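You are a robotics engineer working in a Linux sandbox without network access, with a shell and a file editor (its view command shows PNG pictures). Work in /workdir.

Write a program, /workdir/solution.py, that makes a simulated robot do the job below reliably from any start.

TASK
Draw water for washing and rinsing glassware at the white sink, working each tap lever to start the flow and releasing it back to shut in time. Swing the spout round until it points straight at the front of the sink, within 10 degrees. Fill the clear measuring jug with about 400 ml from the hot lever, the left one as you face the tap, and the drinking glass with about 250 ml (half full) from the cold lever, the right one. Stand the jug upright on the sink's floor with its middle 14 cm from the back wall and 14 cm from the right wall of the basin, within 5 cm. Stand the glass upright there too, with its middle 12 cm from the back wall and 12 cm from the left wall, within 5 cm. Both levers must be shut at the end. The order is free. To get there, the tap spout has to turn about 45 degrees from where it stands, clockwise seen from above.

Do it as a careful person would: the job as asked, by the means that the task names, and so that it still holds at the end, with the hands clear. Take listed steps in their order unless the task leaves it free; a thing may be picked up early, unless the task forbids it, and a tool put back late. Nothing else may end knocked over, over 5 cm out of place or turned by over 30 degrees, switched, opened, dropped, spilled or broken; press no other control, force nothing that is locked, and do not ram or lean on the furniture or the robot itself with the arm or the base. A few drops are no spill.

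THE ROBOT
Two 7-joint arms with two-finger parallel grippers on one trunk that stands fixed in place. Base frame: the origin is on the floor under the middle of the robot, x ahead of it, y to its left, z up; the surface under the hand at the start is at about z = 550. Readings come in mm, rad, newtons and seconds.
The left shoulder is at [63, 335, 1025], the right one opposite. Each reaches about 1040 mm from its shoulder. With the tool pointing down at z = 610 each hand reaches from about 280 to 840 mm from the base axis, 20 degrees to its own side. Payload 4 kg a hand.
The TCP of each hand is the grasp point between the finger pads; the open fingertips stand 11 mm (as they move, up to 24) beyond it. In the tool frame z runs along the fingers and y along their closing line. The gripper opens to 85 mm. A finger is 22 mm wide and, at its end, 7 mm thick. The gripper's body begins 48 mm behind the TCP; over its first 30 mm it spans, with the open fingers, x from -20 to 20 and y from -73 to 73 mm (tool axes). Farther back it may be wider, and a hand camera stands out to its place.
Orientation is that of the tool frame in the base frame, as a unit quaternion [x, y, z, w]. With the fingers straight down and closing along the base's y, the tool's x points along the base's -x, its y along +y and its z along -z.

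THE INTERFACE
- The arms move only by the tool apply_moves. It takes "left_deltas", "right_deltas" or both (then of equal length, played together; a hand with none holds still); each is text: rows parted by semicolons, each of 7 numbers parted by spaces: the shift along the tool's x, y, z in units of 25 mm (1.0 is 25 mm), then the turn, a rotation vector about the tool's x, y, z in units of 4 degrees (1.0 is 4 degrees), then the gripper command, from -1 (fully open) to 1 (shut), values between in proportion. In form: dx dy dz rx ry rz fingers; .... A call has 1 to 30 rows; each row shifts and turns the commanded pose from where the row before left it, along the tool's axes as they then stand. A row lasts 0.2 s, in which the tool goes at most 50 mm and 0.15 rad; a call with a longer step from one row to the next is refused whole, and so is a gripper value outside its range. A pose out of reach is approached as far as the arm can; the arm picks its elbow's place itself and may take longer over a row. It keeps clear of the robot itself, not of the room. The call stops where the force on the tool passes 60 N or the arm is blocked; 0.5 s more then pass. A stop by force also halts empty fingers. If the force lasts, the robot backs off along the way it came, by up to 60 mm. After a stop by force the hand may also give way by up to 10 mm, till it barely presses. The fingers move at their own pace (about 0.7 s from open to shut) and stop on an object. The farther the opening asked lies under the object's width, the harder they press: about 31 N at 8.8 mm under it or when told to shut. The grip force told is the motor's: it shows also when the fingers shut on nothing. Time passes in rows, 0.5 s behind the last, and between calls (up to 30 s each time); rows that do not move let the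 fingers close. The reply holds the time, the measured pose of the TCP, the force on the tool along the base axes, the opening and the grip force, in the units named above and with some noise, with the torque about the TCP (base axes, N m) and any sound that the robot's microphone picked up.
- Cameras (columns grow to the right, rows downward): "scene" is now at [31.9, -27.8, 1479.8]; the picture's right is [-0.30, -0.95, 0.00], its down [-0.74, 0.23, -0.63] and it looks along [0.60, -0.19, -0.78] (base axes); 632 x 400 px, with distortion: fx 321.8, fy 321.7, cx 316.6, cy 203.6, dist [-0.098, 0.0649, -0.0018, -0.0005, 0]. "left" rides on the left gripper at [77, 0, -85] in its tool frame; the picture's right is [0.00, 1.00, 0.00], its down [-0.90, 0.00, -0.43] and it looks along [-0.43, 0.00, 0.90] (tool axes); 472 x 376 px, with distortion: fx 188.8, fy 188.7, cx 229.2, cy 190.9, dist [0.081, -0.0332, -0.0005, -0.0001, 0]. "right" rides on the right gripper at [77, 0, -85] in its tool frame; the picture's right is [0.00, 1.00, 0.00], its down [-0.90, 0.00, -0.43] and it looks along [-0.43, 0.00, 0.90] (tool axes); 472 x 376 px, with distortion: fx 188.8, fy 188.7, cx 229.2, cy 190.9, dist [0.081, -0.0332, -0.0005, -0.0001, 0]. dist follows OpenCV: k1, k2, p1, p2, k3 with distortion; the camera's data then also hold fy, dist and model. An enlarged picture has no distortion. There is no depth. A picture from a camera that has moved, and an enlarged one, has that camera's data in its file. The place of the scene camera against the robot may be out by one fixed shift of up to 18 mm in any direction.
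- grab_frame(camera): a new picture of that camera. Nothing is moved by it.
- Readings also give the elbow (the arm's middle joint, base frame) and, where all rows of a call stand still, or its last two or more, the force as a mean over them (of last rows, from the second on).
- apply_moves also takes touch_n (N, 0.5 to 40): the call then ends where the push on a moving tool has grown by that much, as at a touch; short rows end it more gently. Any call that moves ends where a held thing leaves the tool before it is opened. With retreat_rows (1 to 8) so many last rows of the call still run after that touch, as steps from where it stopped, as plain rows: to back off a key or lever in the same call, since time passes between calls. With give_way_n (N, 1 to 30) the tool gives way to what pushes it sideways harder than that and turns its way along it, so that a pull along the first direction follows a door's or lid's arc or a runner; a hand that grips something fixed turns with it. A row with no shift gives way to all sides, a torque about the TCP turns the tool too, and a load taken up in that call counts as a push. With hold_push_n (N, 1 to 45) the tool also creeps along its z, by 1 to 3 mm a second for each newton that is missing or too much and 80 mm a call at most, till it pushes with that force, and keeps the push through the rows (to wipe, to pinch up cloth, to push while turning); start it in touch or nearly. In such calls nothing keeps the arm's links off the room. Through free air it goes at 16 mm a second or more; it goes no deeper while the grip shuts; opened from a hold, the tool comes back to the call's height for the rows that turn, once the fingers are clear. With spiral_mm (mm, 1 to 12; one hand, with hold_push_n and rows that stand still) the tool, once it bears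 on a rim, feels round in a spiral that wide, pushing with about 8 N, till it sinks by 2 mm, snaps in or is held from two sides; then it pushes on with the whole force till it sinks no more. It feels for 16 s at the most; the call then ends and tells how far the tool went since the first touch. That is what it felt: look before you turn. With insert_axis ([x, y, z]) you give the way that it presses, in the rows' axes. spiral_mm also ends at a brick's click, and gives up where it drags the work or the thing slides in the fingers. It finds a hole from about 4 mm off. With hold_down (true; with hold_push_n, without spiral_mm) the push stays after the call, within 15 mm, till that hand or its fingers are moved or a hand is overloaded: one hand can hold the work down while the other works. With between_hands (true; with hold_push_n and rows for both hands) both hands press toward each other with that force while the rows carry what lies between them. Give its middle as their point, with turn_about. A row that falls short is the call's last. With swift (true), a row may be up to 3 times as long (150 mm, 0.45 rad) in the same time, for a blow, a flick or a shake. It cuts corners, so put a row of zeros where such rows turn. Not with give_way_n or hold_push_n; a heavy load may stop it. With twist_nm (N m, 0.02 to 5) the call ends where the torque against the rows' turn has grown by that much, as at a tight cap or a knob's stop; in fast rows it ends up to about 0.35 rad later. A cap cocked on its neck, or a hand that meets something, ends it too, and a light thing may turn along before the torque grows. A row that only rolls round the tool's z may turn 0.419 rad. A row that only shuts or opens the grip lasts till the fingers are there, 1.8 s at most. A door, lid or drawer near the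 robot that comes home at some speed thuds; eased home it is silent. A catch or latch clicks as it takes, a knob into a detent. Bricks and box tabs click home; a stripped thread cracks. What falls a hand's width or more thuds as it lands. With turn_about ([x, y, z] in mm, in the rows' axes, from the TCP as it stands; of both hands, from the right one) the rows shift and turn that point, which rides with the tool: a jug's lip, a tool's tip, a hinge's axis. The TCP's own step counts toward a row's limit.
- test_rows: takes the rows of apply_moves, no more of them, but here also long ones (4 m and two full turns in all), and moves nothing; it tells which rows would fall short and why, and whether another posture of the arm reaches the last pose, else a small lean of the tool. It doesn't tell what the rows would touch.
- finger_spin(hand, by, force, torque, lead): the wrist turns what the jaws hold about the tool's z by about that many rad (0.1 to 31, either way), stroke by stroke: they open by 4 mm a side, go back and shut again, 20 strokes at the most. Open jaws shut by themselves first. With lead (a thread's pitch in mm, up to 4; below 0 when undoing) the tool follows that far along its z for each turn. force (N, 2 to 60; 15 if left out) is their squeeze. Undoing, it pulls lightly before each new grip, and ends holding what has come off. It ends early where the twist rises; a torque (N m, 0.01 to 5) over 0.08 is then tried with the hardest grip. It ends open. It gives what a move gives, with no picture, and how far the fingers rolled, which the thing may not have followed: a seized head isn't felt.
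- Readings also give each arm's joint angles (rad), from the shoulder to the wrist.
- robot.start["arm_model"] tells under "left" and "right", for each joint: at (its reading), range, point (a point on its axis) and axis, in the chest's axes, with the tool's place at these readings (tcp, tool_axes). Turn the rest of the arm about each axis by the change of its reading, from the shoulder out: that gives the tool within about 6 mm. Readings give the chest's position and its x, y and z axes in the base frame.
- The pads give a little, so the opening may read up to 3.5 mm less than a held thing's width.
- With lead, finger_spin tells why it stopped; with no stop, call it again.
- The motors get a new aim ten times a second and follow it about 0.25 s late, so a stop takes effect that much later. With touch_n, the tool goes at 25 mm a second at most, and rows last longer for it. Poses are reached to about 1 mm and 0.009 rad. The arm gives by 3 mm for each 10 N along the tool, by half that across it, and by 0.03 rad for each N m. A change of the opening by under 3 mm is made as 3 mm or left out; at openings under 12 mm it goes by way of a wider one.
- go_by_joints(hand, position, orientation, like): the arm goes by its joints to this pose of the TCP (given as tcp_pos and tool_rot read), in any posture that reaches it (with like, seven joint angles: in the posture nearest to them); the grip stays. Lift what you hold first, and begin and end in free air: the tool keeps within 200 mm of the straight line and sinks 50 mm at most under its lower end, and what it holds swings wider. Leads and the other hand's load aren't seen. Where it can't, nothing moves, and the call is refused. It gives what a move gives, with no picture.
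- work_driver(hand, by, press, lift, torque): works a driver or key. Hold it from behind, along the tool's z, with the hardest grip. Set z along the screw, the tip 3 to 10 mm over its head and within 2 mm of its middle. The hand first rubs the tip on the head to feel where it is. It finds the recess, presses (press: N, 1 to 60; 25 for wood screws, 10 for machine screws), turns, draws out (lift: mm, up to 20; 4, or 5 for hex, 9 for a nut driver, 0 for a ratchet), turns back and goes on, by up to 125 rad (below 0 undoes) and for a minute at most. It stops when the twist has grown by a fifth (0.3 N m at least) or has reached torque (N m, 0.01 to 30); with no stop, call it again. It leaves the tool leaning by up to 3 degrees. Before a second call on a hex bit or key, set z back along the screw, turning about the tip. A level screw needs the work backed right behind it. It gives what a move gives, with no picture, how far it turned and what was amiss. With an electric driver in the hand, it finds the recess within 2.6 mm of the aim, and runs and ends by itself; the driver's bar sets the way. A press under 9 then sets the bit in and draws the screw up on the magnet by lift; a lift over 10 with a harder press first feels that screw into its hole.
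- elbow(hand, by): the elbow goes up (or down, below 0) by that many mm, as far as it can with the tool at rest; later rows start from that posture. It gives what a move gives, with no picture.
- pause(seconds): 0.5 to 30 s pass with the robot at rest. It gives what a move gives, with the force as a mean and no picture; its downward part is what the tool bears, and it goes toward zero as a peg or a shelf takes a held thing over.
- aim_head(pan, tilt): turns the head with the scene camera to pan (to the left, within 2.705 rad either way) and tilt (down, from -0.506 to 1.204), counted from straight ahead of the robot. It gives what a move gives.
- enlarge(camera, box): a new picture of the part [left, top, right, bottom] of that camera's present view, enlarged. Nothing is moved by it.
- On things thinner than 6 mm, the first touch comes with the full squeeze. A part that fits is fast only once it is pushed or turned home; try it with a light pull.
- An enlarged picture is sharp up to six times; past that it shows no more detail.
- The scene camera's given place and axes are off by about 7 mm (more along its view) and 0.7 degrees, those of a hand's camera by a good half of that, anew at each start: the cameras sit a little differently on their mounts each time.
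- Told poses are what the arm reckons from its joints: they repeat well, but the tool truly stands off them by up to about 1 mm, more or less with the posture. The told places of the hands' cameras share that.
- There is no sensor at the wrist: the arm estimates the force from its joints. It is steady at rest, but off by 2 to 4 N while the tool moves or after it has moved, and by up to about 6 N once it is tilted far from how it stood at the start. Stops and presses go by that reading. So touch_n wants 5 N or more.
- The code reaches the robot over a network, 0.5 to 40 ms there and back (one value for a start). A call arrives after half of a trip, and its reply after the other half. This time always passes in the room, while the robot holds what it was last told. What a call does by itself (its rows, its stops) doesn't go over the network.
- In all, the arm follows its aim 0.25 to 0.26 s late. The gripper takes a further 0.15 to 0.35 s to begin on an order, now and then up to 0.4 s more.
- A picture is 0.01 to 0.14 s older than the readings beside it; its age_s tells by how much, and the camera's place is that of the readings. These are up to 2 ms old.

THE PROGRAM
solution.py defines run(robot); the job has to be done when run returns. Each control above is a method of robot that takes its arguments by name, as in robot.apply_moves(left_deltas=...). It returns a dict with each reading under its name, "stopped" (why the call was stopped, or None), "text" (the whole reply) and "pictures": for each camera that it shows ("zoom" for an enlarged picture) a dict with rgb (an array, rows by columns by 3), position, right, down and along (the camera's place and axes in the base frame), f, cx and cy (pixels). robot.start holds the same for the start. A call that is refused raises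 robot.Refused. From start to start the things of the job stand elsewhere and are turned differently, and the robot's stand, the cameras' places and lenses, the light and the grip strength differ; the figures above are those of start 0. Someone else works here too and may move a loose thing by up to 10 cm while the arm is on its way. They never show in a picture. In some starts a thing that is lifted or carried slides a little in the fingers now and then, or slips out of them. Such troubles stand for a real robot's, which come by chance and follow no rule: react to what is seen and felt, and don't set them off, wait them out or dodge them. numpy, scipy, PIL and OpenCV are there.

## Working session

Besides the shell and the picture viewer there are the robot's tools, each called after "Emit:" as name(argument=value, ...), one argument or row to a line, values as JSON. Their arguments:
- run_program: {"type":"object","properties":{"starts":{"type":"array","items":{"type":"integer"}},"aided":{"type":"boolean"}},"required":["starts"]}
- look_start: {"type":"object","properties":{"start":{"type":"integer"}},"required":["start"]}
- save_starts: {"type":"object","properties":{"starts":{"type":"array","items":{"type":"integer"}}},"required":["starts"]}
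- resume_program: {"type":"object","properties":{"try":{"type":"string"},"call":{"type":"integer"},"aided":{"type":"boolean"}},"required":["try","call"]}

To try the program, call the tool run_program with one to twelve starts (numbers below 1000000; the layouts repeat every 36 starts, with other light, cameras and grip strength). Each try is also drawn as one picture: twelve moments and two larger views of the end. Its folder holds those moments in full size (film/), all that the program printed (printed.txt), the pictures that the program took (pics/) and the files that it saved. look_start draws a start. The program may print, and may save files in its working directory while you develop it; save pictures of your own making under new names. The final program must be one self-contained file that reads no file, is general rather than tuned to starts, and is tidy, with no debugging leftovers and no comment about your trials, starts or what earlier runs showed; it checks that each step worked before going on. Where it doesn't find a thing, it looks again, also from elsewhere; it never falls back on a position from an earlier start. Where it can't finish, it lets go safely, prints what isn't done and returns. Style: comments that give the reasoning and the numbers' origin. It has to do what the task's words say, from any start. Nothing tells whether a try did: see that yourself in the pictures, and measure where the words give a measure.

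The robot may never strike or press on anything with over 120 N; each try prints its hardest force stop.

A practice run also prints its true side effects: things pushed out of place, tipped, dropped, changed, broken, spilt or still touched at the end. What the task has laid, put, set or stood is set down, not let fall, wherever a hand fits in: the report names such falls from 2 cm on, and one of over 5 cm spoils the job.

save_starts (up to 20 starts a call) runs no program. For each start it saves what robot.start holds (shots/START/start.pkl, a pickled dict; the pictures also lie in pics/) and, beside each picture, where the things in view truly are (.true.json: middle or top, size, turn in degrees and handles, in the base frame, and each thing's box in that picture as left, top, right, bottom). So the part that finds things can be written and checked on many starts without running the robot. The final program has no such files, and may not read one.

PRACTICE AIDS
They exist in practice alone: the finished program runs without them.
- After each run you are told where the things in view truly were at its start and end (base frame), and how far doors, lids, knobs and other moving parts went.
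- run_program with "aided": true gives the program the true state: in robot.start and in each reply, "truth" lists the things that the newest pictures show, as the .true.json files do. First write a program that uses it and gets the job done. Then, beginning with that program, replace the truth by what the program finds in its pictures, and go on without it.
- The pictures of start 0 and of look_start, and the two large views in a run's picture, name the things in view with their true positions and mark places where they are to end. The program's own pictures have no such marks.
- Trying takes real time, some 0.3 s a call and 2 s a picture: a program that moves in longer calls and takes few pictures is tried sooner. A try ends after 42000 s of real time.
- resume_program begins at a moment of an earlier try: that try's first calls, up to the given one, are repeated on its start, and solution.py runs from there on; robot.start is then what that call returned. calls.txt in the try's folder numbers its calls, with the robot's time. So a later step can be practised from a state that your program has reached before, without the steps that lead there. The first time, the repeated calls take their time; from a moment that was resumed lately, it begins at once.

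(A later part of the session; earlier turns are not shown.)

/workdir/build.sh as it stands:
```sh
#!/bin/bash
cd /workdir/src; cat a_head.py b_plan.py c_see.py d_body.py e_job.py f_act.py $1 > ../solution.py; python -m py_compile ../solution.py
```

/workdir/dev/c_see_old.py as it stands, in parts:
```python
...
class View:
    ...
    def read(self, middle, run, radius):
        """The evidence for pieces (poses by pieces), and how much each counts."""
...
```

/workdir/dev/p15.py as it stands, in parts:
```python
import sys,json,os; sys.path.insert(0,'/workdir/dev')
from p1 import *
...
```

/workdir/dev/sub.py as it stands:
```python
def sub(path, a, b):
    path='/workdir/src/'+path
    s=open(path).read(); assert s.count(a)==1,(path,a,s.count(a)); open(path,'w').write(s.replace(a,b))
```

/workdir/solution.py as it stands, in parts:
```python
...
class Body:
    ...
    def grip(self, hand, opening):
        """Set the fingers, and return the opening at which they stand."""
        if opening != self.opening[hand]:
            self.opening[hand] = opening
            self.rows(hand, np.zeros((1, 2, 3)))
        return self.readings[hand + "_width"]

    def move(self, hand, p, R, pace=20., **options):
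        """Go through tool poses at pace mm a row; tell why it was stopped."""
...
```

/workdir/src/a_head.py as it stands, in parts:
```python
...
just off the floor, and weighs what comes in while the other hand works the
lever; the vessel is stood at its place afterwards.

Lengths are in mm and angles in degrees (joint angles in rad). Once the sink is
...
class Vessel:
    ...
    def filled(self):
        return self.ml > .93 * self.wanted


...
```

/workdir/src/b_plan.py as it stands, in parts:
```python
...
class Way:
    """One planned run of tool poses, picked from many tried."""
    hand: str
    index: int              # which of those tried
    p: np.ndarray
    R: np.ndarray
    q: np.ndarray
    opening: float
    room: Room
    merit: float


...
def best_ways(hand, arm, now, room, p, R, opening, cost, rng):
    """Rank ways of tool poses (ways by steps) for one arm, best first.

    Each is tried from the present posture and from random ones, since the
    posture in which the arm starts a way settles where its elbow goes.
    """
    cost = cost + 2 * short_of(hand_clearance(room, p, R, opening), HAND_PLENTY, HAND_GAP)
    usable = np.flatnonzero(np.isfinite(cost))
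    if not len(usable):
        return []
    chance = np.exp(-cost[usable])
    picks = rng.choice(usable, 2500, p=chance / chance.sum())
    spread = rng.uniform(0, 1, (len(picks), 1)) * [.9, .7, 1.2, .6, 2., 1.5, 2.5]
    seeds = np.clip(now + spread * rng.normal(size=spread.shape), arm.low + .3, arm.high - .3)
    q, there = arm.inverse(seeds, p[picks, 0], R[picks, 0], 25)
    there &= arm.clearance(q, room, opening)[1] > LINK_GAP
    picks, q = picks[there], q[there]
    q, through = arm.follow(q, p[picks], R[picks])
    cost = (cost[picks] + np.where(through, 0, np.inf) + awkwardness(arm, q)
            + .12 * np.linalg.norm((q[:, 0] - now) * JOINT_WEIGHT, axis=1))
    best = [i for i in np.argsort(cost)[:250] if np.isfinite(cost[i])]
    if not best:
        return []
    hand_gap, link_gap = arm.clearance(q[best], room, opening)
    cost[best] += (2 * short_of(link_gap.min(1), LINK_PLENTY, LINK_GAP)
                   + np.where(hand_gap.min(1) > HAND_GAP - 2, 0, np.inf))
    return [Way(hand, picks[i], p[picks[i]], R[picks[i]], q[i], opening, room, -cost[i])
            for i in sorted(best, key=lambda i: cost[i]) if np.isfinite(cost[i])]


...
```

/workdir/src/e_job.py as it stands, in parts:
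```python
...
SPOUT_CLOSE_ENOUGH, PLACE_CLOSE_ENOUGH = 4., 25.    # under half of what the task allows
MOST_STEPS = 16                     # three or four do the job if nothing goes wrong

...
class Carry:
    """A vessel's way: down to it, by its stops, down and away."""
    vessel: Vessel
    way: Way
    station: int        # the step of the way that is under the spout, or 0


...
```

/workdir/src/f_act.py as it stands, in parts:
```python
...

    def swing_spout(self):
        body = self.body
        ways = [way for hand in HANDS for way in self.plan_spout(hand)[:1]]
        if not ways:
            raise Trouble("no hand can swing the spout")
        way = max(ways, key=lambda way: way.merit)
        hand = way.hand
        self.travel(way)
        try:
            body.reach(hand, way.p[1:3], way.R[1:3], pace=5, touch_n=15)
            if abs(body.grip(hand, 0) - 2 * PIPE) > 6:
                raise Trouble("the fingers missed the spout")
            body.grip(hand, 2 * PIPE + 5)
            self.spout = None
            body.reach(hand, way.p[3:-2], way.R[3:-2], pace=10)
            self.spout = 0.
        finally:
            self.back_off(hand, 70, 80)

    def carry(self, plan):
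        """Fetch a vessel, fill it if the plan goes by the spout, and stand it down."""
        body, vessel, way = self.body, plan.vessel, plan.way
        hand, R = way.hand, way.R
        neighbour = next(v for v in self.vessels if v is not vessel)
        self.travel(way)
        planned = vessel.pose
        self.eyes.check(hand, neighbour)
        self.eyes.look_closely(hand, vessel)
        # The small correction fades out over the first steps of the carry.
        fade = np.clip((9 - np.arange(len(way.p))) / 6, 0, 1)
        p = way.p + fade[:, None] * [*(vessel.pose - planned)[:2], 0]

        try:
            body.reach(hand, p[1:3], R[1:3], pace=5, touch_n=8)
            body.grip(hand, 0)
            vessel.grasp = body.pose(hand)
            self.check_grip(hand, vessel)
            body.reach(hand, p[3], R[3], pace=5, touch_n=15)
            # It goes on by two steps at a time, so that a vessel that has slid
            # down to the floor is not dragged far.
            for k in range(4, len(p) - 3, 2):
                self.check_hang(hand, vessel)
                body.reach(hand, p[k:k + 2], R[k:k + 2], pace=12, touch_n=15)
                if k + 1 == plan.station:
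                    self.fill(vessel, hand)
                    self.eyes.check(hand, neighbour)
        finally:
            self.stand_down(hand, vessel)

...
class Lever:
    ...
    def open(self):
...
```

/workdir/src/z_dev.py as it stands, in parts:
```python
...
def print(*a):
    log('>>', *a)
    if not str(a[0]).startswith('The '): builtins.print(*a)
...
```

```bash
cd /workdir && python - <<'EOF'
import sys; sys.path.insert(0,'/workdir/dev')
from sub import sub
sub('b_plan.py', "    index: int              # which of those tried\n", "")
sub('b_plan.py', "Way(hand, picks[i], p[picks[i]]", "Way(hand, p[picks[i]]")
sub('b_plan.py', '"""One planned run of tool poses, picked from many tried."""', '"""A planned run of tool poses p, R, with the arm\'s postures q along it."""')
sub('a_head.py', """lever; the vessel is stood at its place afterwards.
""", """lever; the vessel is stood at its place afterwards. Before each of these steps
the cameras take stock anew, so a step that went wrong is simply planned again.
""")
sub('a_head.py', """        return self.ml > .93 * self.wanted
""", """        return self.ml > .93 * self.wanted      # less than the rest can't be drawn in one go
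""")
sub('e_job.py', """MOST_STEPS = 16 """, """# Pushes (N) that end a move. The force reading is out by up to 4 N in motion, so
# twice that is a touch; a load that is taken up or a turning wrist adds as much again.
TOUCH, BUMP = 8, 15
MOST_STEPS = 16 """)
sub('e_job.py', '''    """A vessel's way: down to it, by its stops, down and away."""''',
'''    """A vessel's way: three steps down to it, one up, twelve to each of its
    stops, and three down and away."""''')
s=open('/workdir/src/f_act.py').read().replace('touch_n=15','touch_n=BUMP').replace('touch_n=8','touch_n=TOUCH'); open('/workdir/src/f_act.py','w').write(s)
sub('f_act.py', '''    def swing_spout(self):
''', '''    def swing_spout(self):
        """Feel that the pipe is between the fingers, then lead it round in a loose grip."""
''')
s=open('/workdir/src/e_job.py').read()
a=s.index("# Pushes (N)"); b=s.index("MOST_STEPS = 16"); c=s.index("\n",b)+1
s=s[:a]+s[b:c]+s[a:b]+s[c:]
open('/workdir/src/e_job.py','w').write(s.rstrip('\n')+'\n\n')
EOF
./build.sh; sed -n '/^HOVER/,/^def vessel_posts/p' solution.py; grep -n -B4 -A2 "# -- the steps" solution.py; grep -n "touch_n" solution.py; awk 'length>110' solution.py; python - <<'EOF'
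import re
s=open('/workdir/solution.py').read()
print([s[m.end():m.end()+30] for m in re.finditer(r'\n{4,}',s)], repr(s[-40:]))
EOF
md5sum solution.py; cp solution.py dev/final_candidate1.py
```

```text
HOVER = 65.     # over a grasp: puts all of the hand above the vessels' rims
LEVER_OPEN, LEVER_MOST = 22., 36.   # 22 degrees give some 15 ml/s, slow enough to weigh
SHUTTING_TIME = .85                 # s of full flow that run while the lever goes back
SPOUT_CLOSE_ENOUGH, PLACE_CLOSE_ENOUGH = 4., 25.    # under half of what the task allows
MOST_STEPS = 16                     # three or four do the job if nothing goes wrong
# Pushes (N) that end a move. The force reading is out by up to 4 N in motion, so
# twice that is a touch; a load that is taken up or a turning wrist adds as much again.
TOUCH, BUMP = 8, 15


def vessel_posts(vessel):
1113-        self.body.grip(hand, opening)
1114-        p, R = self.body.pose(hand)
1115-        self.body.move(hand, p - distance * R[:, 2], R)
1116-
1117:    # -- the steps
1118-
1119-    def swing_spout(self):
1129:            body.reach(hand, way.p[1:3], way.R[1:3], pace=5, touch_n=BUMP)
1153:            body.reach(hand, p[1:3], R[1:3], pace=5, touch_n=TOUCH)
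1157:            body.reach(hand, p[3], R[3], pace=5, touch_n=BUMP)
1162:                body.reach(hand, p[k:k + 2], R[k:k + 2], pace=12, touch_n=BUMP)
1188:            body.move(hand, [*p[:2], vessel.grip_z - 3], R, pace=2, touch_n=TOUCH)
1201:            body.reach(hand, way.p[1:3], way.R[1:3], pace=5, touch_n=BUMP)
[] '\n\n\ndef run(robot):\n    Job(robot).run()\n'
41d4c5c8b6012e1ddc36dff7b5b9dd4e  solution.py
```

```bash
cd /workdir && python - <<'EOF'
import sys; sys.path.insert(0,'/workdir/dev')
from sub import sub
sub('a_head.py', "# less than the rest can't be drawn in one go", "# even the shortest top-up gives some 25 ml")
EOF
./build.sh; md5sum solution.py; cp solution.py dev/final_candidate1.py; grep -c "truth\|pickle" solution.py
```

```text
6e29ff9f732b53e4e4aeebe33b3de7e7  solution.py
0
```

Emit:
run_program(
  starts=[4001,4002,4003,4004,4005,4006,4007,4008,4009,4010,4011,4012],
)

```text
start 4001: the program ran to its end; ended at 466 s after 327 calls; force stops 0; side effects: none; picture: runs/020_start4001/film.png
truly, at the start (base frame, mm): tap spout middle [740.0, -105.0, 1130.0], turned to 45.0 degrees (shut 0.0, open 60.0); measuring jug middle [640.0, -19.0, 622.0], turned -77.0 degrees; utility sink inside top [493.0, -50.0, 550.0], turned -90.0 degrees; drinking glass middle [418.0, 101.0, 624.0], turned -36.0 degrees
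truly, at the end (base frame, mm): tap spout middle [717.0, -50.0, 1130.0], turned to -0.1 degrees (shut 0.0, open 60.0); measuring jug middle [573.0, -158.0, 622.0], turned -137.0 degrees; utility sink inside top [493.0, -50.0, 550.0], turned -90.0 degrees; drinking glass middle [589.0, 81.0, 624.0], turned -107.0 degrees
truly, parts that move: tap spout turns from 0 (shut) to 60 (open) degrees: 45 at the start, -0.1 to 45.2 on the way, -0.1 at the end; cold tap turns from 0 (shut) to 85 (open) degrees: 0 at the start, 0 to 20 on the way, -0 at the end; hot tap turns from 0 (shut) to 85 (open) degrees: 0 at the start, 0 to 21.2 on the way, -0 at the end
The glass holds about 246 ml.
Trouble: the jug is no longer where it stood.
The jug holds about 397 ml.
Done.

start 4002: the program ran to its end; ended at 375 s after 263 calls; force stops 0; side effects: none; picture: runs/020_start4002/film.png
truly, at the start (base frame, mm): tap spout middle [740.0, -5.0, 1130.0], turned to 45.0 degrees (shut 0.0, open 60.0); measuring jug middle [478.0, -95.0, 622.0], turned 68.0 degrees; utility sink inside top [493.0, 50.0, 550.0], turned -90.0 degrees; drinking glass middle [439.0, 139.0, 624.0], turned 51.0 degrees
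truly, at the end (base frame, mm): tap spout middle [717.0, 49.0, 1130.0], turned to 0.4 degrees (shut 0.0, open 60.0); measuring jug middle [574.0, -65.0, 622.0], turned 108.0 degrees; utility sink inside top [493.0, 50.0, 550.0], turned -90.0 degrees; drinking glass middle [593.0, 182.0, 624.0], turned 24.0 degrees
truly, parts that move: tap spout turns from 0 (shut) to 60 (open) degrees: 45 at the start, 0.4 to 45 on the way, 0.4 at the end; cold tap turns from 0 (shut) to 85 (open) degrees: 0 at the start, 0 to 20.6 on the way, -0 at the end; hot tap turns from 0 (shut) to 85 (open) degrees: 0 at the start, 0 to 21.2 on the way, -0 at the end
The glass holds about 243 ml.
The jug holds about 402 ml.
Done.

start 4003: the program ran to its end; ended at 447 s after 293 calls; force stops 0; side effects: none; picture: runs/020_start4003/film.png
truly, at the start (base frame, mm): tap spout middle [690.0, -55.0, 1130.0], turned to 45.0 degrees (shut 0.0, open 60.0); measuring jug middle [554.0, -132.0, 622.0], turned -77.0 degrees; utility sink inside top [443.0, 0.0, 550.0], turned -90.0 degrees; drinking glass middle [375.0, 85.0, 624.0], turned 119.0 degrees
truly, at the end (base frame, mm): tap spout middle [667.0, 0.0, 1130.0], turned to 0.1 degrees (shut 0.0, open 60.0); measuring jug middle [521.0, -111.0, 622.0], turned -92.0 degrees; utility sink inside top [443.0, 0.0, 550.0], turned -90.0 degrees; drinking glass middle [542.0, 133.0, 624.0], turned -116.0 degrees
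truly, parts that move: tap spout turns from 0 (shut) to 60 (open) degrees: 45 at the start, 0.1 to 45 on the way, 0.1 at the end; cold tap turns from 0 (shut) to 85 (open) degrees: 0 at the start, 0 to 20.1 on the way, -0 at the end; hot tap turns from 0 (shut) to 85 (open) degrees: 0 at the start, 0 to 20.4 on the way, -0 at the end
The glass holds about 252 ml.
Trouble: the jug is no longer where it stood.
The jug holds about 398 ml.
Done.

start 4004: the program ran to its end; ended at 437 s after 296 calls; force stops 0; side effects: none; picture: runs/020_start4004/film.png
truly, at the start (base frame, mm): tap spout middle [690.0, -55.0, 1130.0], turned to 45.0 degrees (shut 0.0, open 60.0); measuring jug middle [377.0, -33.0, 622.0], turned 70.0 degrees; utility sink inside top [443.0, 0.0, 550.0], turned -90.0 degrees; drinking glass middle [573.0, 134.0, 624.0], turned -99.0 degrees
truly, at the end (base frame, mm): tap spout middle [667.0, 1.0, 1130.0], turned to -0.3 degrees (shut 0.0, open 60.0); measuring jug middle [523.0, -114.0, 622.0], turned 149.0 degrees; utility sink inside top [443.0, 0.0, 550.0], turned -90.0 degrees; drinking glass middle [541.0, 131.0, 624.0], turned -93.0 degrees
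truly, parts that move: tap spout turns from 0 (shut) to 60 (open) degrees: 45 at the start, -0.3 to 45 on the way, -0.3 at the end; hot tap turns from 0 (shut) to 85 (open) degrees: 0 at the start, 0 to 20.2 on the way, -0 at the end; cold tap turns from 0 (shut) to 85 (open) degrees: 0 at the start, 0 to 20.2 on the way, -0 at the end
The glass holds about 254 ml.
Trouble: the jug is no longer where it stood.
The jug holds about 399 ml.
Done.

start 4005: the program ran to its end; ended at 388 s after 263 calls; force stops 0; side effects: none; picture: runs/020_start4005/film.png
truly, at the start (base frame, mm): tap spout middle [690.0, -55.0, 1130.0], turned to 45.0 degrees (shut 0.0, open 60.0); measuring jug middle [465.0, -111.0, 622.0], turned -138.0 degrees; utility sink inside top [443.0, 0.0, 550.0], turned -90.0 degrees; drinking glass middle [568.0, 133.0, 624.0], turned 33.0 degrees
truly, at the end (base frame, mm): tap spout middle [667.0, 1.0, 1130.0], turned to -0.5 degrees (shut 0.0, open 60.0); measuring jug middle [524.0, -112.0, 622.0], turned -96.0 degrees; utility sink inside top [443.0, 0.0, 550.0], turned -90.0 degrees; drinking glass middle [541.0, 134.0, 624.0], turned 44.0 degrees
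truly, parts that move: tap spout turns from 0 (shut) to 60 (open) degrees: 45 at the start, -0.5 to 45 on the way, -0.5 at the end; hot tap turns from 0 (shut) to 85 (open) degrees: 0 at the start, 0 to 20.9 on the way, -0 at the end; cold tap turns from 0 (shut) to 85 (open) degrees: 0 at the start, 0 to 20.7 on the way, -0 at the end
The glass holds about 254 ml.
The jug holds about 399 ml.
Done.

start 4006: the program ran to its end; ended at 383 s after 261 calls; force stops 0; side effects: none; picture: runs/020_start4006/film.png
truly, at the start (base frame, mm): tap spout middle [690.0, -55.0, 1130.0], turned to 45.0 degrees (shut 0.0, open 60.0); measuring jug middle [344.0, -76.0, 622.0], turned -136.0 degrees; utility sink inside top [443.0, 0.0, 550.0], turned -90.0 degrees; drinking glass middle [353.0, 151.0, 624.0], turned -136.0 degrees
truly, at the end (base frame, mm): tap spout middle [667.0, 0.0, 1130.0], turned to -0.3 degrees (shut 0.0, open 60.0); measuring jug middle [520.0, -113.0, 622.0], turned -95.0 degrees; utility sink inside top [443.0, 0.0, 550.0], turned -90.0 degrees; drinking glass middle [543.0, 129.0, 624.0], turned 173.0 degrees
truly, parts that move: tap spout turns from 0 (shut) to 60 (open) degrees: 45 at the start, -0.3 to 45 on the way, -0.3 at the end; hot tap turns from 0 (shut) to 85 (open) degrees: 0 at the start, 0 to 20.4 on the way, -0 at the end; cold tap turns from 0 (shut) to 85 (open) degrees: 0 at the start, 0 to 21.2 on the way, -0 at the end
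The glass holds about 259 ml.
The jug holds about 393 ml.
Done.

start 4007: the program ran to its end; ended at 455 s after 307 calls; force stops 0; side effects: none; picture: runs/020_start4007/film.png
truly, at the start (base frame, mm): tap spout middle [690.0, -55.0, 1130.0], turned to 45.0 degrees (shut 0.0, open 60.0); measuring jug middle [507.0, -69.0, 622.0], turned 142.0 degrees; utility sink inside top [443.0, 0.0, 550.0], turned -90.0 degrees; drinking glass middle [493.0, 152.0, 624.0], turned 88.0 degrees
truly, at the end (base frame, mm): tap spout middle [667.0, 0.0, 1130.0], turned to -0.1 degrees (shut 0.0, open 60.0); measuring jug middle [522.0, -115.0, 622.0], turned 143.0 degrees; utility sink inside top [443.0, 0.0, 550.0], turned -90.0 degrees; drinking glass middle [544.0, 132.0, 624.0], turned 75.0 degrees
truly, parts that move: tap spout turns from 0 (shut) to 60 (open) degrees: 45 at the start, -0.1 to 45.1 on the way, -0.1 at the end; hot tap turns from 0 (shut) to 85 (open) degrees: 0 at the start, 0 to 20.1 on the way, -0 at the end; cold tap turns from 0 (shut) to 85 (open) degrees: 0 at the start, 0 to 20 on the way, -0 at the end
The glass holds about 251 ml.
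The jug holds about 398 ml.
Done.

start 4008: the program ran to its end; ended at 391 s after 263 calls; force stops 0; side effects: none; picture: runs/020_start4008/film.png
truly, at the start (base frame, mm): tap spout middle [690.0, -105.0, 1130.0], turned to 45.0 degrees (shut 0.0, open 60.0); measuring jug middle [425.0, -133.0, 622.0], turned -87.0 degrees; utility sink inside top [443.0, -50.0, 550.0], turned -90.0 degrees; drinking glass middle [553.0, 33.0, 624.0], turned 20.0 degrees
truly, at the end (base frame, mm): tap spout middle [667.0, -50.0, 1130.0], turned to 0.2 degrees (shut 0.0, open 60.0); measuring jug middle [519.0, -163.0, 622.0], turned -68.0 degrees; utility sink inside top [443.0, -50.0, 550.0], turned -90.0 degrees; drinking glass middle [542.0, 82.0, 624.0], turned 48.0 degrees
truly, parts that move: tap spout turns from 0 (shut) to 60 (open) degrees: 45 at the start, 0.2 to 45.5 on the way, 0.2 at the end; hot tap turns from 0 (shut) to 85 (open) degrees: 0 at the start, 0 to 20.8 on the way, -0 at the end; cold tap turns from 0 (shut) to 85 (open) degrees: 0 at the start, 0 to 21.4 on the way, -0 at the end
The glass holds about 246 ml.
The jug holds about 404 ml.
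Done.

start 4009: the program ran to its end; ended at 448 s after 315 calls; force stops 0; side effects: none; picture: runs/020_start4009/film.png
truly, at the start (base frame, mm): tap spout middle [690.0, -55.0, 1130.0], turned to 45.0 degrees (shut 0.0, open 60.0); measuring jug middle [457.0, -28.0, 622.0], turned 160.0 degrees; utility sink inside top [443.0, 0.0, 550.0], turned -90.0 degrees; drinking glass middle [571.0, 114.0, 624.0], turned -104.0 degrees
truly, at the end (base frame, mm): tap spout middle [667.0, 0.0, 1130.0], turned to 0.1 degrees (shut 0.0, open 60.0); measuring jug middle [520.0, -112.0, 622.0], turned 118.0 degrees; utility sink inside top [443.0, 0.0, 550.0], turned -90.0 degrees; drinking glass middle [542.0, 132.0, 624.0], turned -98.0 degrees
truly, parts that move: tap spout turns from 0 (shut) to 60 (open) degrees: 45 at the start, 0.1 to 45 on the way, 0.1 at the end; hot tap turns from 0 (shut) to 85 (open) degrees: 0 at the start, 0 to 20.4 on the way, -0 at the end; cold tap turns from 0 (shut) to 85 (open) degrees: 0 at the start, 0 to 19.2 on the way, -0 at the end
The glass holds about 249 ml.
The jug holds about 405 ml.
Done.

start 4010: the program ran to its end; ended at 379 s after 270 calls; force stops 0; side effects: none; picture: runs/020_start4010/film.png
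truly, at the start (base frame, mm): tap spout middle [732.0, -103.0, 1130.0], turned to 45.0 degrees (shut 0.0, open 60.0); measuring jug middle [566.0, 185.0, 622.0], turned -24.0 degrees; utility sink inside top [596.0, 111.0, 550.0], turned -135.0 degrees; drinking glass middle [760.0, 133.0, 624.0], turned 18.0 degrees
truly, at the end (base frame, mm): tap spout middle [754.0, -48.0, 1130.0], turned to 0.3 degrees (shut 0.0, open 60.0); measuring jug middle [574.0, -27.0, 622.0], turned -86.0 degrees; utility sink inside top [596.0, 111.0, 550.0], turned -135.0 degrees; drinking glass middle [759.0, 132.0, 624.0], turned 8.0 degrees
truly, parts that move: tap spout turns from 0 (shut) to 60 (open) degrees: 45 at the start, 0.3 to 45 on the way, 0.3 at the end; cold tap turns from 0 (shut) to 85 (open) degrees: 0 at the start, 0 to 16.4 on the way, 0 at the end; hot tap turns from 0 (shut) to 85 (open) degrees: 0 at the start, 0 to 19.9 on the way, 0 at the end
The glass holds about 253 ml.
The jug holds about 405 ml.
Done.

start 4011: the program ran to its end; ended at 370 s after 256 calls; force stops 0; side effects: none; picture: runs/020_start4011/film.png
truly, at the start (base frame, mm): tap spout middle [790.0, -55.0, 1130.0], turned to 45.0 degrees (shut 0.0, open 60.0); measuring jug middle [436.0, 40.0, 622.0], turned 44.0 degrees; utility sink inside top [543.0, 0.0, 550.0], turned -90.0 degrees; drinking glass middle [651.0, 173.0, 624.0], turned -93.0 degrees
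truly, at the end (base frame, mm): tap spout middle [767.0, 0.0, 1130.0], turned to 0.1 degrees (shut 0.0, open 60.0); measuring jug middle [621.0, -115.0, 622.0], turned 141.0 degrees; utility sink inside top [543.0, 0.0, 550.0], turned -90.0 degrees; drinking glass middle [643.0, 131.0, 624.0], turned -104.0 degrees
truly, parts that move: tap spout turns from 0 (shut) to 60 (open) degrees: 45 at the start, 0.1 to 45.5 on the way, 0.1 at the end; cold tap turns from 0 (shut) to 85 (open) degrees: 0 at the start, 0 to 20.6 on the way, -0 at the end; hot tap turns from 0 (shut) to 85 (open) degrees: 0 at the start, 0 to 20.7 on the way, -0 at the end
The glass holds about 246 ml.
The jug holds about 397 ml.
Done.

start 4012: the program ran to its end; ended at 468 s after 331 calls; force stops 0; side effects: none; picture: runs/020_start4012/film.png
truly, at the start (base frame, mm): tap spout middle [810.0, 25.0, 1130.0], turned to 45.0 degrees (shut 0.0, open 60.0); measuring jug middle [754.0, -84.0, 622.0], turned -3.0 degrees; utility sink inside top [596.0, -111.0, 550.0], turned -45.0 degrees; drinking glass middle [583.0, -12.0, 624.0], turned -62.0 degrees
truly, at the end (base frame, mm): tap spout middle [755.0, 47.0, 1130.0], turned to 0.4 degrees (shut 0.0, open 60.0); measuring jug middle [730.0, -137.0, 622.0], turned -24.0 degrees; utility sink inside top [596.0, -111.0, 550.0], turned -45.0 degrees; drinking glass middle [574.0, 53.0, 624.0], turned -59.0 degrees
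truly, parts that move: tap spout turns from 0 (shut) to 60 (open) degrees: 45 at the start, 0.4 to 45.6 on the way, 0.4 at the end; cold tap turns from 0 (shut) to 85 (open) degrees: 0 at the start, 0 to 19.5 on the way, 0 at the end; hot tap turns from 0 (shut) to 85 (open) degrees: 0 at the start, 0 to 17.4 on the way, 0 at the end
Trouble: the jug is no longer where it stood.
The glass holds about 245 ml.
The jug holds about 402 ml.
Done.
```

```bash
cd /workdir && md5sum solution.py && wc solution.py && ls runs | tail -15 && ls runs/020_start4001 runs/020_start4001/pics && cat dev/lev.py && cat dev/p15.py && cat dev/lib.py
```

```text
6e29ff9f732b53e4e4aeebe33b3de7e7  solution.py
 1400  8298 64659 solution.py
019_start300
019_start309
019_start317
020_start4001
020_start4002
020_start4003
020_start4004
020_start4005
020_start4006
020_start4007
020_start4008
020_start4009
020_start4010
020_start4011
020_start4012
runs/020_start4001:
calls.txt
film
film.png
pics
printed.txt
solution.py

runs/020_start4001/pics:
000_left.json
000_left.png
000_right.json
000_right.png
000_scene.json
000_scene.png
001_scene.json
001_scene.png
004_scene.json
004_scene.png
005_zoom.json
005_zoom.png
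006_left.json
006_left.png
007_zoom.json
007_zoom.png
008_right.json
008_right.png
009_zoom.json
009_zoom.png
020_left.json
020_left.png
021_zoom.json
021_zoom.png
022_right.json
022_right.png
023_zoom.json
023_zoom.png
024_scene.json
024_scene.png
025_zoom.json
025_zoom.png
026_left.json
026_left.png
027_zoom.json
027_zoom.png
028_right.json
028_right.png
030_zoom.json
030_zoom.png
031_zoom.json
031_zoom.png
032_zoom.json
032_zoom.png
034_zoom.json
034_zoom.png
035_zoom.json
035_zoom.png
057_scene.json
057_scene.png
058_zoom.json
058_zoom.png
059_left.json
059_left.png
060_zoom.json
060_zoom.png
061_right.json
061_right.png
063_zoom.json
063_zoom.png
064_zoom.json
064_zoom.png
065_zoom.json
065_zoom.png
067_zoom.json
067_zoom.png
068_zoom.json
068_zoom.png
074_scene.json
074_scene.png
075_zoom.json
075_zoom.png
076_left.json
076_left.png
077_zoom.json
077_zoom.png
078_zoom.json
078_zoom.png
079_zoom.json
079_zoom.png
080_right.json
080_right.png
081_right.json
081_right.png
086_right.json
086_right.png
088_right.json
088_right.png
091_right.json
091_right.png
093_right.json
093_right.png
095_right.json
095_right.png
097_right.json
097_right.png
107_scene.json
107_scene.png
108_zoom.json
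108_zoom.png
109_left.json
109_left.png
110_zoom.json
110_zoom.png
111_right.json
111_right.png
112_zoom.json
112_zoom.png
113_zoom.json
113_zoom.png
114_zoom.json
114_zoom.png
116_zoom.json
116_zoom.png
117_zoom.json
117_zoom.png
125_scene.json
125_scene.png
126_zoom.json
126_zoom.png
127_right.json
127_right.png
128_zoom.json
128_zoom.png
129_zoom.json
129_zoom.png
130_zoom.json
130_zoom.png
131_left.json
131_left.png
132_left.json
132_left.png
137_left.json
137_left.png
139_left.json
139_left.png
141_left.json
141_left.png
144_left.json
144_left.png
146_left.json
146_left.png
148_left.json
148_left.png
157_left.json
157_left.png
185_scene.json
185_scene.png
186_zoom.json
186_zoom.png
187_right.json
187_right.png
188_zoom.json
188_zoom.png
189_zoom.json
189_zoom.png
190_zoom.json
190_zoom.png
191_left.json
191_left.png
192_left.json
192_left.png
194_left.json
194_left.png
196_left.json
196_left.png
198_left.json
198_left.png
200_left.json
200_left.png
203_left.json
203_left.png
214_scene.json
214_scene.png
215_zoom.json
215_zoom.png
216_left.json
216_left.png
217_zoom.json
217_zoom.png
218_right.json
218_right.png
219_zoom.json
219_zoom.png
220_zoom.json
220_zoom.png
221_zoom.json
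221_zoom.png
222_zoom.json
222_zoom.png
223_zoom.json
223_zoom.png
228_scene.json
228_scene.png
229_zoom.json
229_zoom.png
230_left.json
230_left.png
231_zoom.json
231_zoom.png
232_zoom.json
232_zoom.png
233_zoom.json
233_zoom.png
234_right.json
234_right.png
235_right.json
235_right.png
240_scene.json
240_scene.png
241_zoom.json
241_zoom.png
242_left.json
242_left.png
243_zoom.json
243_zoom.png
244_right.json
244_right.png
245_zoom.json
245_zoom.png
246_zoom.json
246_zoom.png
247_zoom.json
247_zoom.png
248_zoom.json
248_zoom.png
249_zoom.json
249_zoom.png
254_scene.json
254_scene.png
255_zoom.json
255_zoom.png
256_left.json
256_left.png
257_zoom.json
257_zoom.png
258_zoom.json
258_zoom.png
259_zoom.json
259_zoom.png
260_right.json
260_right.png
261_right.json
261_right.png
265_right.json
265_right.png
267_right.json
267_right.png
269_right.json
269_right.png
271_right.json
271_right.png
274_right.json
274_right.png
276_right.json
276_right.png
289_right.json
289_right.png
327_scene.json
327_scene.png
328_zoom.json
328_zoom.png
329_left.json
329_left.png
330_zoom.json
330_zoom.png
331_zoom.json
331_zoom.png
332_zoom.json
332_zoom.png
333_right.json
333_right.png
334_right.json
334_right.png
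336_right.json
336_right.png
338_right.json
338_right.png
340_right.json
340_right.png
342_right.json
342_right.png
344_right.json
344_right.png
353_scene.json
353_scene.png
354_zoom.json
354_zoom.png
355_left.json
355_left.png
356_zoom.json
356_zoom.png
357_right.json
357_right.png
358_zoom.json
358_zoom.png
359_zoom.json
359_zoom.png
360_zoom.json
360_zoom.png
361_zoom.json
361_zoom.png
362_zoom.json
362_zoom.png
import sys; sys.path.insert(0,'/workdir/dev')
from p1 import *
from lib import samp
a=np.radians(np.arange(0,360,6)); ring=np.c_[np.cos(a),np.sin(a),0*a]
def ml(name,h):
    if name=='glass': return 250+(h-76)*3.25
    return np.interp(h,[2,60,71,98,124],[0,400,500,750,1000])
rows=[]
for run in sorted(sum([glob.glob(p) for p in sys.argv[1:]],[])):
    try: S=pickle.load(open(run+'/end.pkl','rb'))
    except FileNotFoundError: print(run,'no end'); continue
    o=run[5:]; row=[]
    for name,(pose,est,pics) in S.items():
        vs=[]; jug=name=='jug'
        for p,eye,axes in pics:
            v=View(p,Frame(),0,2); v.eye,v.axes=eye,axes
            rgb=cv2.GaussianBlur(cv2.resize(p['rgb'].astype(np.float32),None,fx=.5,fy=.5,interpolation=cv2.INTER_AREA),(0,0),1); v.blue=np.log((rgb[...,2]+rgb[...,1]+10)/(2*rgb[...,0]+10)); v.rgb=p['rgb']; vs.append(v)
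        pose,_=best_fit(vessel_score(vs,JUG if jug else GLASS),pose,[3,3,0],[1,1,1]); c=pose[:2]
        def sc(G):
            C=np.c_[c+G[:,:2],550+G[:,2]][:,None]; r=G[:,3,None,None]
            return sum(np.clip(samp(v.blue,v.pixels(C+(r-2)*ring))-samp(v.blue,v.pixels(C+(r+2)*ring)),-.08,.08).mean(1) for v in vs)
        g,q=best_fit(sc,np.array([0,0,70,50 if jug else 32.]),[0,0,64,2],[1,1,2,1])
        o+=' | %s level %.0f r %.0f (%.2f) = %.0f ml, reckoned %.0f'%(name,g[2],g[3],q,ml(name,g[2]),est)
        for v in vs:
            im=v.rgb[...,::-1].astype(float); lo,hi=np.percentile(im,[1,99.5]); im=np.clip((im-lo)*255/(hi-lo+1),0,255).astype(np.uint8).copy()
            for p in (v.pixels(np.r_[c,550+g[2]]+g[3]*ring[::3])+.5)*2: cv2.circle(im,tuple(p.astype(int)),2,(0,0,255),-1)
            h,w=im.shape[:2]; row.append(cv2.resize(im[:,(w-h)//2:(w+h)//2],(220,220),interpolation=cv2.INTER_AREA))
    print(o); row+=[np.zeros((220,220,3),np.uint8)]*(6-len(row)); rows.append(np.hstack(row))
cv2.imwrite('/tmp/m.png',np.vstack(rows))
import sys,json,os; sys.path.insert(0,'/workdir/dev')
from p1 import *
from multiprocessing import Pool
def load(f):
    p=json.load(open(f)); p['rgb']=cv2.imread(f[:-4]+'png')[...,::-1]; return p
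def job(run):
    st,T=pickle.load(open(run+'/trace.pkl','rb')); th={t['name']:t for t in st['truth']}
    O,yaw=sinkof(th); F=Frame(O[0],O[1],yaw); out=[]
    fs=sorted(glob.glob(run+'/pics/*.json')); k=[f.split('_')[-1][:-5] for f in fs]; new=run.split('/')[1]>='018'
    for i in range(8,len(fs)-20):
        if k[i:i+7]!=['scene','zoom','left','zoom','right','zoom','zoom']: continue
        if not new and k[i+7:i+10]!=['zoom']*3: continue
        vs=[]
        for j in (0,2,4):
            z=load(fs[i+j+1]); s,q=seeming_sink(View(z,F,0,2),View(z,F))
            vs.append(View(load(fs[i+(6 if new else 9)] if j==0 else fs[i+j]),F).correct(s))
        A=np.arange(-90,91.); P=placed(SPOUT,np.c_[np.tile(TAP[:2],(len(A),1)),A]); C=np.array([v.contrast(P) for v in vs]); c=C.sum(0); b=c.argmax()
        a0=min((0,45),key=lambda a:abs(a-A[b])); t=np.flatnonzero(np.abs(A-a0)<3); t=t[c[t].argmax()]
        out.append((c[b],'%s %4.0f %.2f rival %.2f  views at truth %s'%(fs[i][5:-11],A[b],c[b],c[np.abs(A-A[b])>10].max(),C[:,t].round(2))))
    return out
if __name__=='__main__':
    with Pool(4) as P: R=sum(P.map(job,sorted(sum([glob.glob(p) for p in sys.argv[1:]],[]))),[])
    print(len(R))
    for r in sorted(R)[:28]: print(r[1])
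import numpy as np, cv2, json, pickle
from scipy.spatial.transform import Rotation as Rot
np.set_printoptions(precision=2, suppress=True, linewidth=170)
DOWN=np.diag([-1.,1.,-1.])
def rz(d): return Rot.from_euler('z',d,degrees=True).as_matrix()
def ry(d): return Rot.from_euler('y',d,degrees=True).as_matrix()
def rx(d): return Rot.from_euler('x',d,degrees=True).as_matrix()
def tool(az,tilt,roll=0):
    """fingers point down, leaning by tilt toward azimuth az; camera on the low side"""
    return rz(az)@ry(-tilt)@DOWN@rz(roll)
def grip_cmd(w): return float(np.clip(1-2*w/85.,-1,1))
class Bot:
    def __init__(s,robot):
        s.r=robot; s.last=robot.start; s.g={'left':-1,'right':-1}
        s.truth={}
        s.upd(robot.start)
        for h in s.g:
            if s.last[h+'_finger_force']>5: s.g[h]=1
            else: s.g[h]=grip_cmd(s.last[h+'_width'])
    def upd(s,r):
        if 'left_tcp_pos' in r: s.last=r
        for t in r.get('truth',[]) or []: s.truth[t['name']]=t
        return r
    def pose(s,h):
        return np.array(s.last[h+'_tcp_pos'],float), Rot.from_quat(s.last[h+'_tool_rot']).as_matrix()
    def rows(s,h,way,step=40,ang=0.12,start=None):
        p,R=start or s.pose(h); out=[]
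        for q,Q in way:
            q=np.array(q,float); Q=R if Q is None else Q
            rv=Rot.from_matrix(R.T@Q).as_rotvec()
            n=max(1,int(np.ceil(max(np.linalg.norm(q-p)/step,np.linalg.norm(rv)/ang))))
            d=(q-p)/n; dR=Rot.from_rotvec(rv/n).as_matrix()
            for i in range(n):
                out.append(np.r_[R.T@d/25,np.degrees(rv/n)/4,s.g[h]]); R=R@dR
            p=q
        return out
    def txt(s,rows): return '; '.join(' '.join('%.4f'%v for v in r) for r in rows)
    def go(s,h,way,step=40,ang=0.12,quiet=False,**kw):
        rows=s.rows(h,way,step,ang)
        for i in range(0,len(rows),30):
            r=s.upd(s.r.apply_moves(**{h+'_deltas':s.txt(rows[i:i+30])},**kw))
            if r['stopped']: break
        if not quiet: s.show(h,np.array(way[-1][0]))
        return r
    def show(s,h,aim=None):
        r=s.last; p,R=s.pose(h)
        print('t%.1f'%r['t'],h,'p',p,'' if aim is None else 'err %s'%(p-aim),'F',r[h+'_wrist_force'],r.get(h+'_mean force',''),'M',r[h+'_moment'],'w',r[h+'_width'],r[h+'_finger_force'],'q',r[h+'_joint angles'],'el',r[h+'_elbow'],'STOP '+str(r['stopped']) if r['stopped'] else '',{k:v for k,v in r.items() if 'sound' in k or 'hear' in k} or '')
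    def grip(s,h,w):
        s.g[h]=grip_cmd(w)
        r=s.upd(s.r.apply_moves(**{h+'_deltas':'0 0 0 0 0 0 %.3f'%s.g[h]})); s.show(h); return r
    def pic(s,c): return s.upd(s.r.grab_frame(camera=c))['pictures'][c]
    def zoom(s,c,box): return s.upd(s.r.enlarge(camera=c,box=[int(v) for v in box]))['pictures']['zoom']
    def sink(s):
        t=s.truth['utility sink inside']; yaw=t['yaw']+90
        return np.array([t['top'][0],t['top'][1],0.]),yaw
def project(c,P):
    P=np.asarray(P,float)-np.array(c['position'])
    z=P@np.array(c['along']); x=P@np.array(c['right'])/z; y=P@np.array(c['down'])/z
    if 'dist' in c:
        k1,k2,p1,p2,k3=c['dist']; r2=x*x+y*y; k=1+r2*(k1+r2*(k2+r2*k3))
        x,y=x*k+2*p1*x*y+p2*(r2+2*x*x),y*k+p1*(r2+2*y*y)+2*p2*x*y
    return np.stack([c['cx']+c['f']*x,c['cy']+c.get('fy',c['f'])*y],-1)
def ray(c,uv):
    uv=np.asarray(uv,float).reshape(-1,1,2)
    K=np.array([[c['f'],0,c['cx']],[0,c.get('fy',c['f']),c['cy']],[0,0,1]])
    n=cv2.undistortPoints(uv,K,np.array(c.get('dist',[0,0,0,0,0]),float)).reshape(-1,2)
    d=n[:,:1]*np.array(c['right'])+n[:,1:]*np.array(c['down'])+np.array(c['along'])
    return d/np.linalg.norm(d,axis=1,keepdims=True)
def onplane(c,uv,z):
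    d=ray(c,uv); p=np.array(c['position']); return p+d*((z-p[2])/d[:,2:])
def loadpic(f):
    c=json.load(open(f[:-4]+'.json')); c['rgb']=cv2.imread(f)[...,::-1].copy(); return c
def tri(obs):
    A=np.zeros((3,3));b=np.zeros(3);L=[]
    for c,uv in obs:
        d=ray(c,uv)[0];M=np.eye(3)-np.outer(d,d);A+=M;b+=M@np.array(c['position']);L.append((M,np.array(c['position'])))
    X=np.linalg.solve(A,b); return X,[round(float(np.linalg.norm(M@(X-p))),1) for M,p in L]

def skew(a): return np.array([[0,-a[2],a[1]],[a[2],0,-a[0]],[-a[1],a[0],0]])
class Kin:
    def __init__(s,start,h):
        m=start['arm_model'][h]; C=np.array(start['chest axes']).T; o=np.array(start['chest position'])
        s.at=np.array(m['at']); s.lo,s.hi=np.array(m['range']).T
        s.pt=np.array(m['point'])@C.T+o; ax=np.array(m['axis'])@C.T; s.ax=ax/np.linalg.norm(ax,axis=1,keepdims=True)
        s.tcp=C@np.array(m['tcp'])+o; s.R=Rot.from_matrix(C@np.array(m['tool_axes']).T).as_matrix()
        s.K=np.array([skew(a) for a in s.ax])
    def fk(s,q):
        q=np.atleast_2d(q); n=len(q); R=np.tile(np.eye(3),(n,1,1)); t=np.zeros((n,3)); P=np.zeros((n,7,3)); A=np.zeros((n,7,3))
        for i in range(7):
            P[:,i]=R@s.pt[i]+t; A[:,i]=R@s.ax[i]
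            a=(q[:,i]-s.at[i])[:,None,None]
            R=R@(np.eye(3)+np.sin(a)*s.K[i]+(1-np.cos(a))*(s.K[i]@s.K[i])); t=P[:,i]-R@s.pt[i]
        return R@s.tcp+t,R@s.R,P,A
    def ik(s,q,p,Q,it=40,margin=0.02):
        q=np.atleast_2d(q).copy()
        for k in range(it+1):
            t,R,P,A=s.fk(q)
            e=np.c_[(p-t)/300,Rot.from_matrix(Q@R.transpose(0,2,1)).as_rotvec()]
            if k==it: break
            J=np.concatenate([np.cross(A,t[:,None]-P)/300,A],2).transpose(0,2,1)
            dq=(J.transpose(0,2,1)@np.linalg.solve(J@J.transpose(0,2,1)+1e-3*np.eye(6),e[...,None]))[...,0]
            dq*=np.minimum(1,0.5/(np.abs(dq).max(1,keepdims=True)+1e-9))
            q=np.clip(q+dq,s.lo+margin,s.hi-margin)
        return q,np.linalg.norm(e,axis=1)<0.004
    def all(s,p,Q,n=200):
        q=np.random.default_rng(0).uniform(s.lo,s.hi,(n,7)); q,ok=s.ik(q,p,Q,60); return q[ok]
def joints(b,h,p,R,like=None):
    kw={} if like is None else dict(like=[float(v) for v in like])
    r=b.upd(b.r.go_by_joints(hand=h,position=[float(v) for v in p],orientation=[float(v) for v in Rot.from_matrix(R).as_quat()],**kw)); b.show(h,np.array(p)); return r
def best(b,K,h,p,R):
    q=K.all(p,R); cur=np.array(b.last[h+'_joint angles'])
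    el=K.fk(q)[2][:,3]
    cost=np.linalg.norm(q-cur,axis=1)-el[:,2]/100-3*np.minimum(np.minimum(q-K.lo,K.hi-q).min(1),0.5)
    return q[np.argmin(cost)]
def across(zdir,rod,up=1):
    z=np.array(zdir,float); z/=np.linalg.norm(z); y=np.cross(z,rod)*up; y/=np.linalg.norm(y); return np.c_[np.cross(y,z),y,z]
def shot(s):
    d=pickle.load(open(f'/workdir/shots/{s}/start.pkl','rb')); th={}
    for c in ['scene','left','right']:
        for t in json.load(open(f'/workdir/shots/{s}/pics/000_{c}.true.json'))['things']: th.setdefault(t['name'],t)
    return d,th
def sinkof(th):
    t=th['utility sink inside']; return np.array([t['top'][0],t['top'][1],0.]),t['yaw']+90
def samp(im,uv):
    sh=uv.shape[:-1]; uv=uv.reshape(-1,2).astype(np.float32); n=len(uv); pad=(-n)%1024
    uv=np.vstack([uv,np.zeros((pad,2),np.float32)]).reshape(-1,1024,2)
    return cv2.remap(im,uv,None,cv2.INTER_LINEAR,borderMode=cv2.BORDER_CONSTANT,borderValue=0).ravel()[:n].reshape(sh)
```

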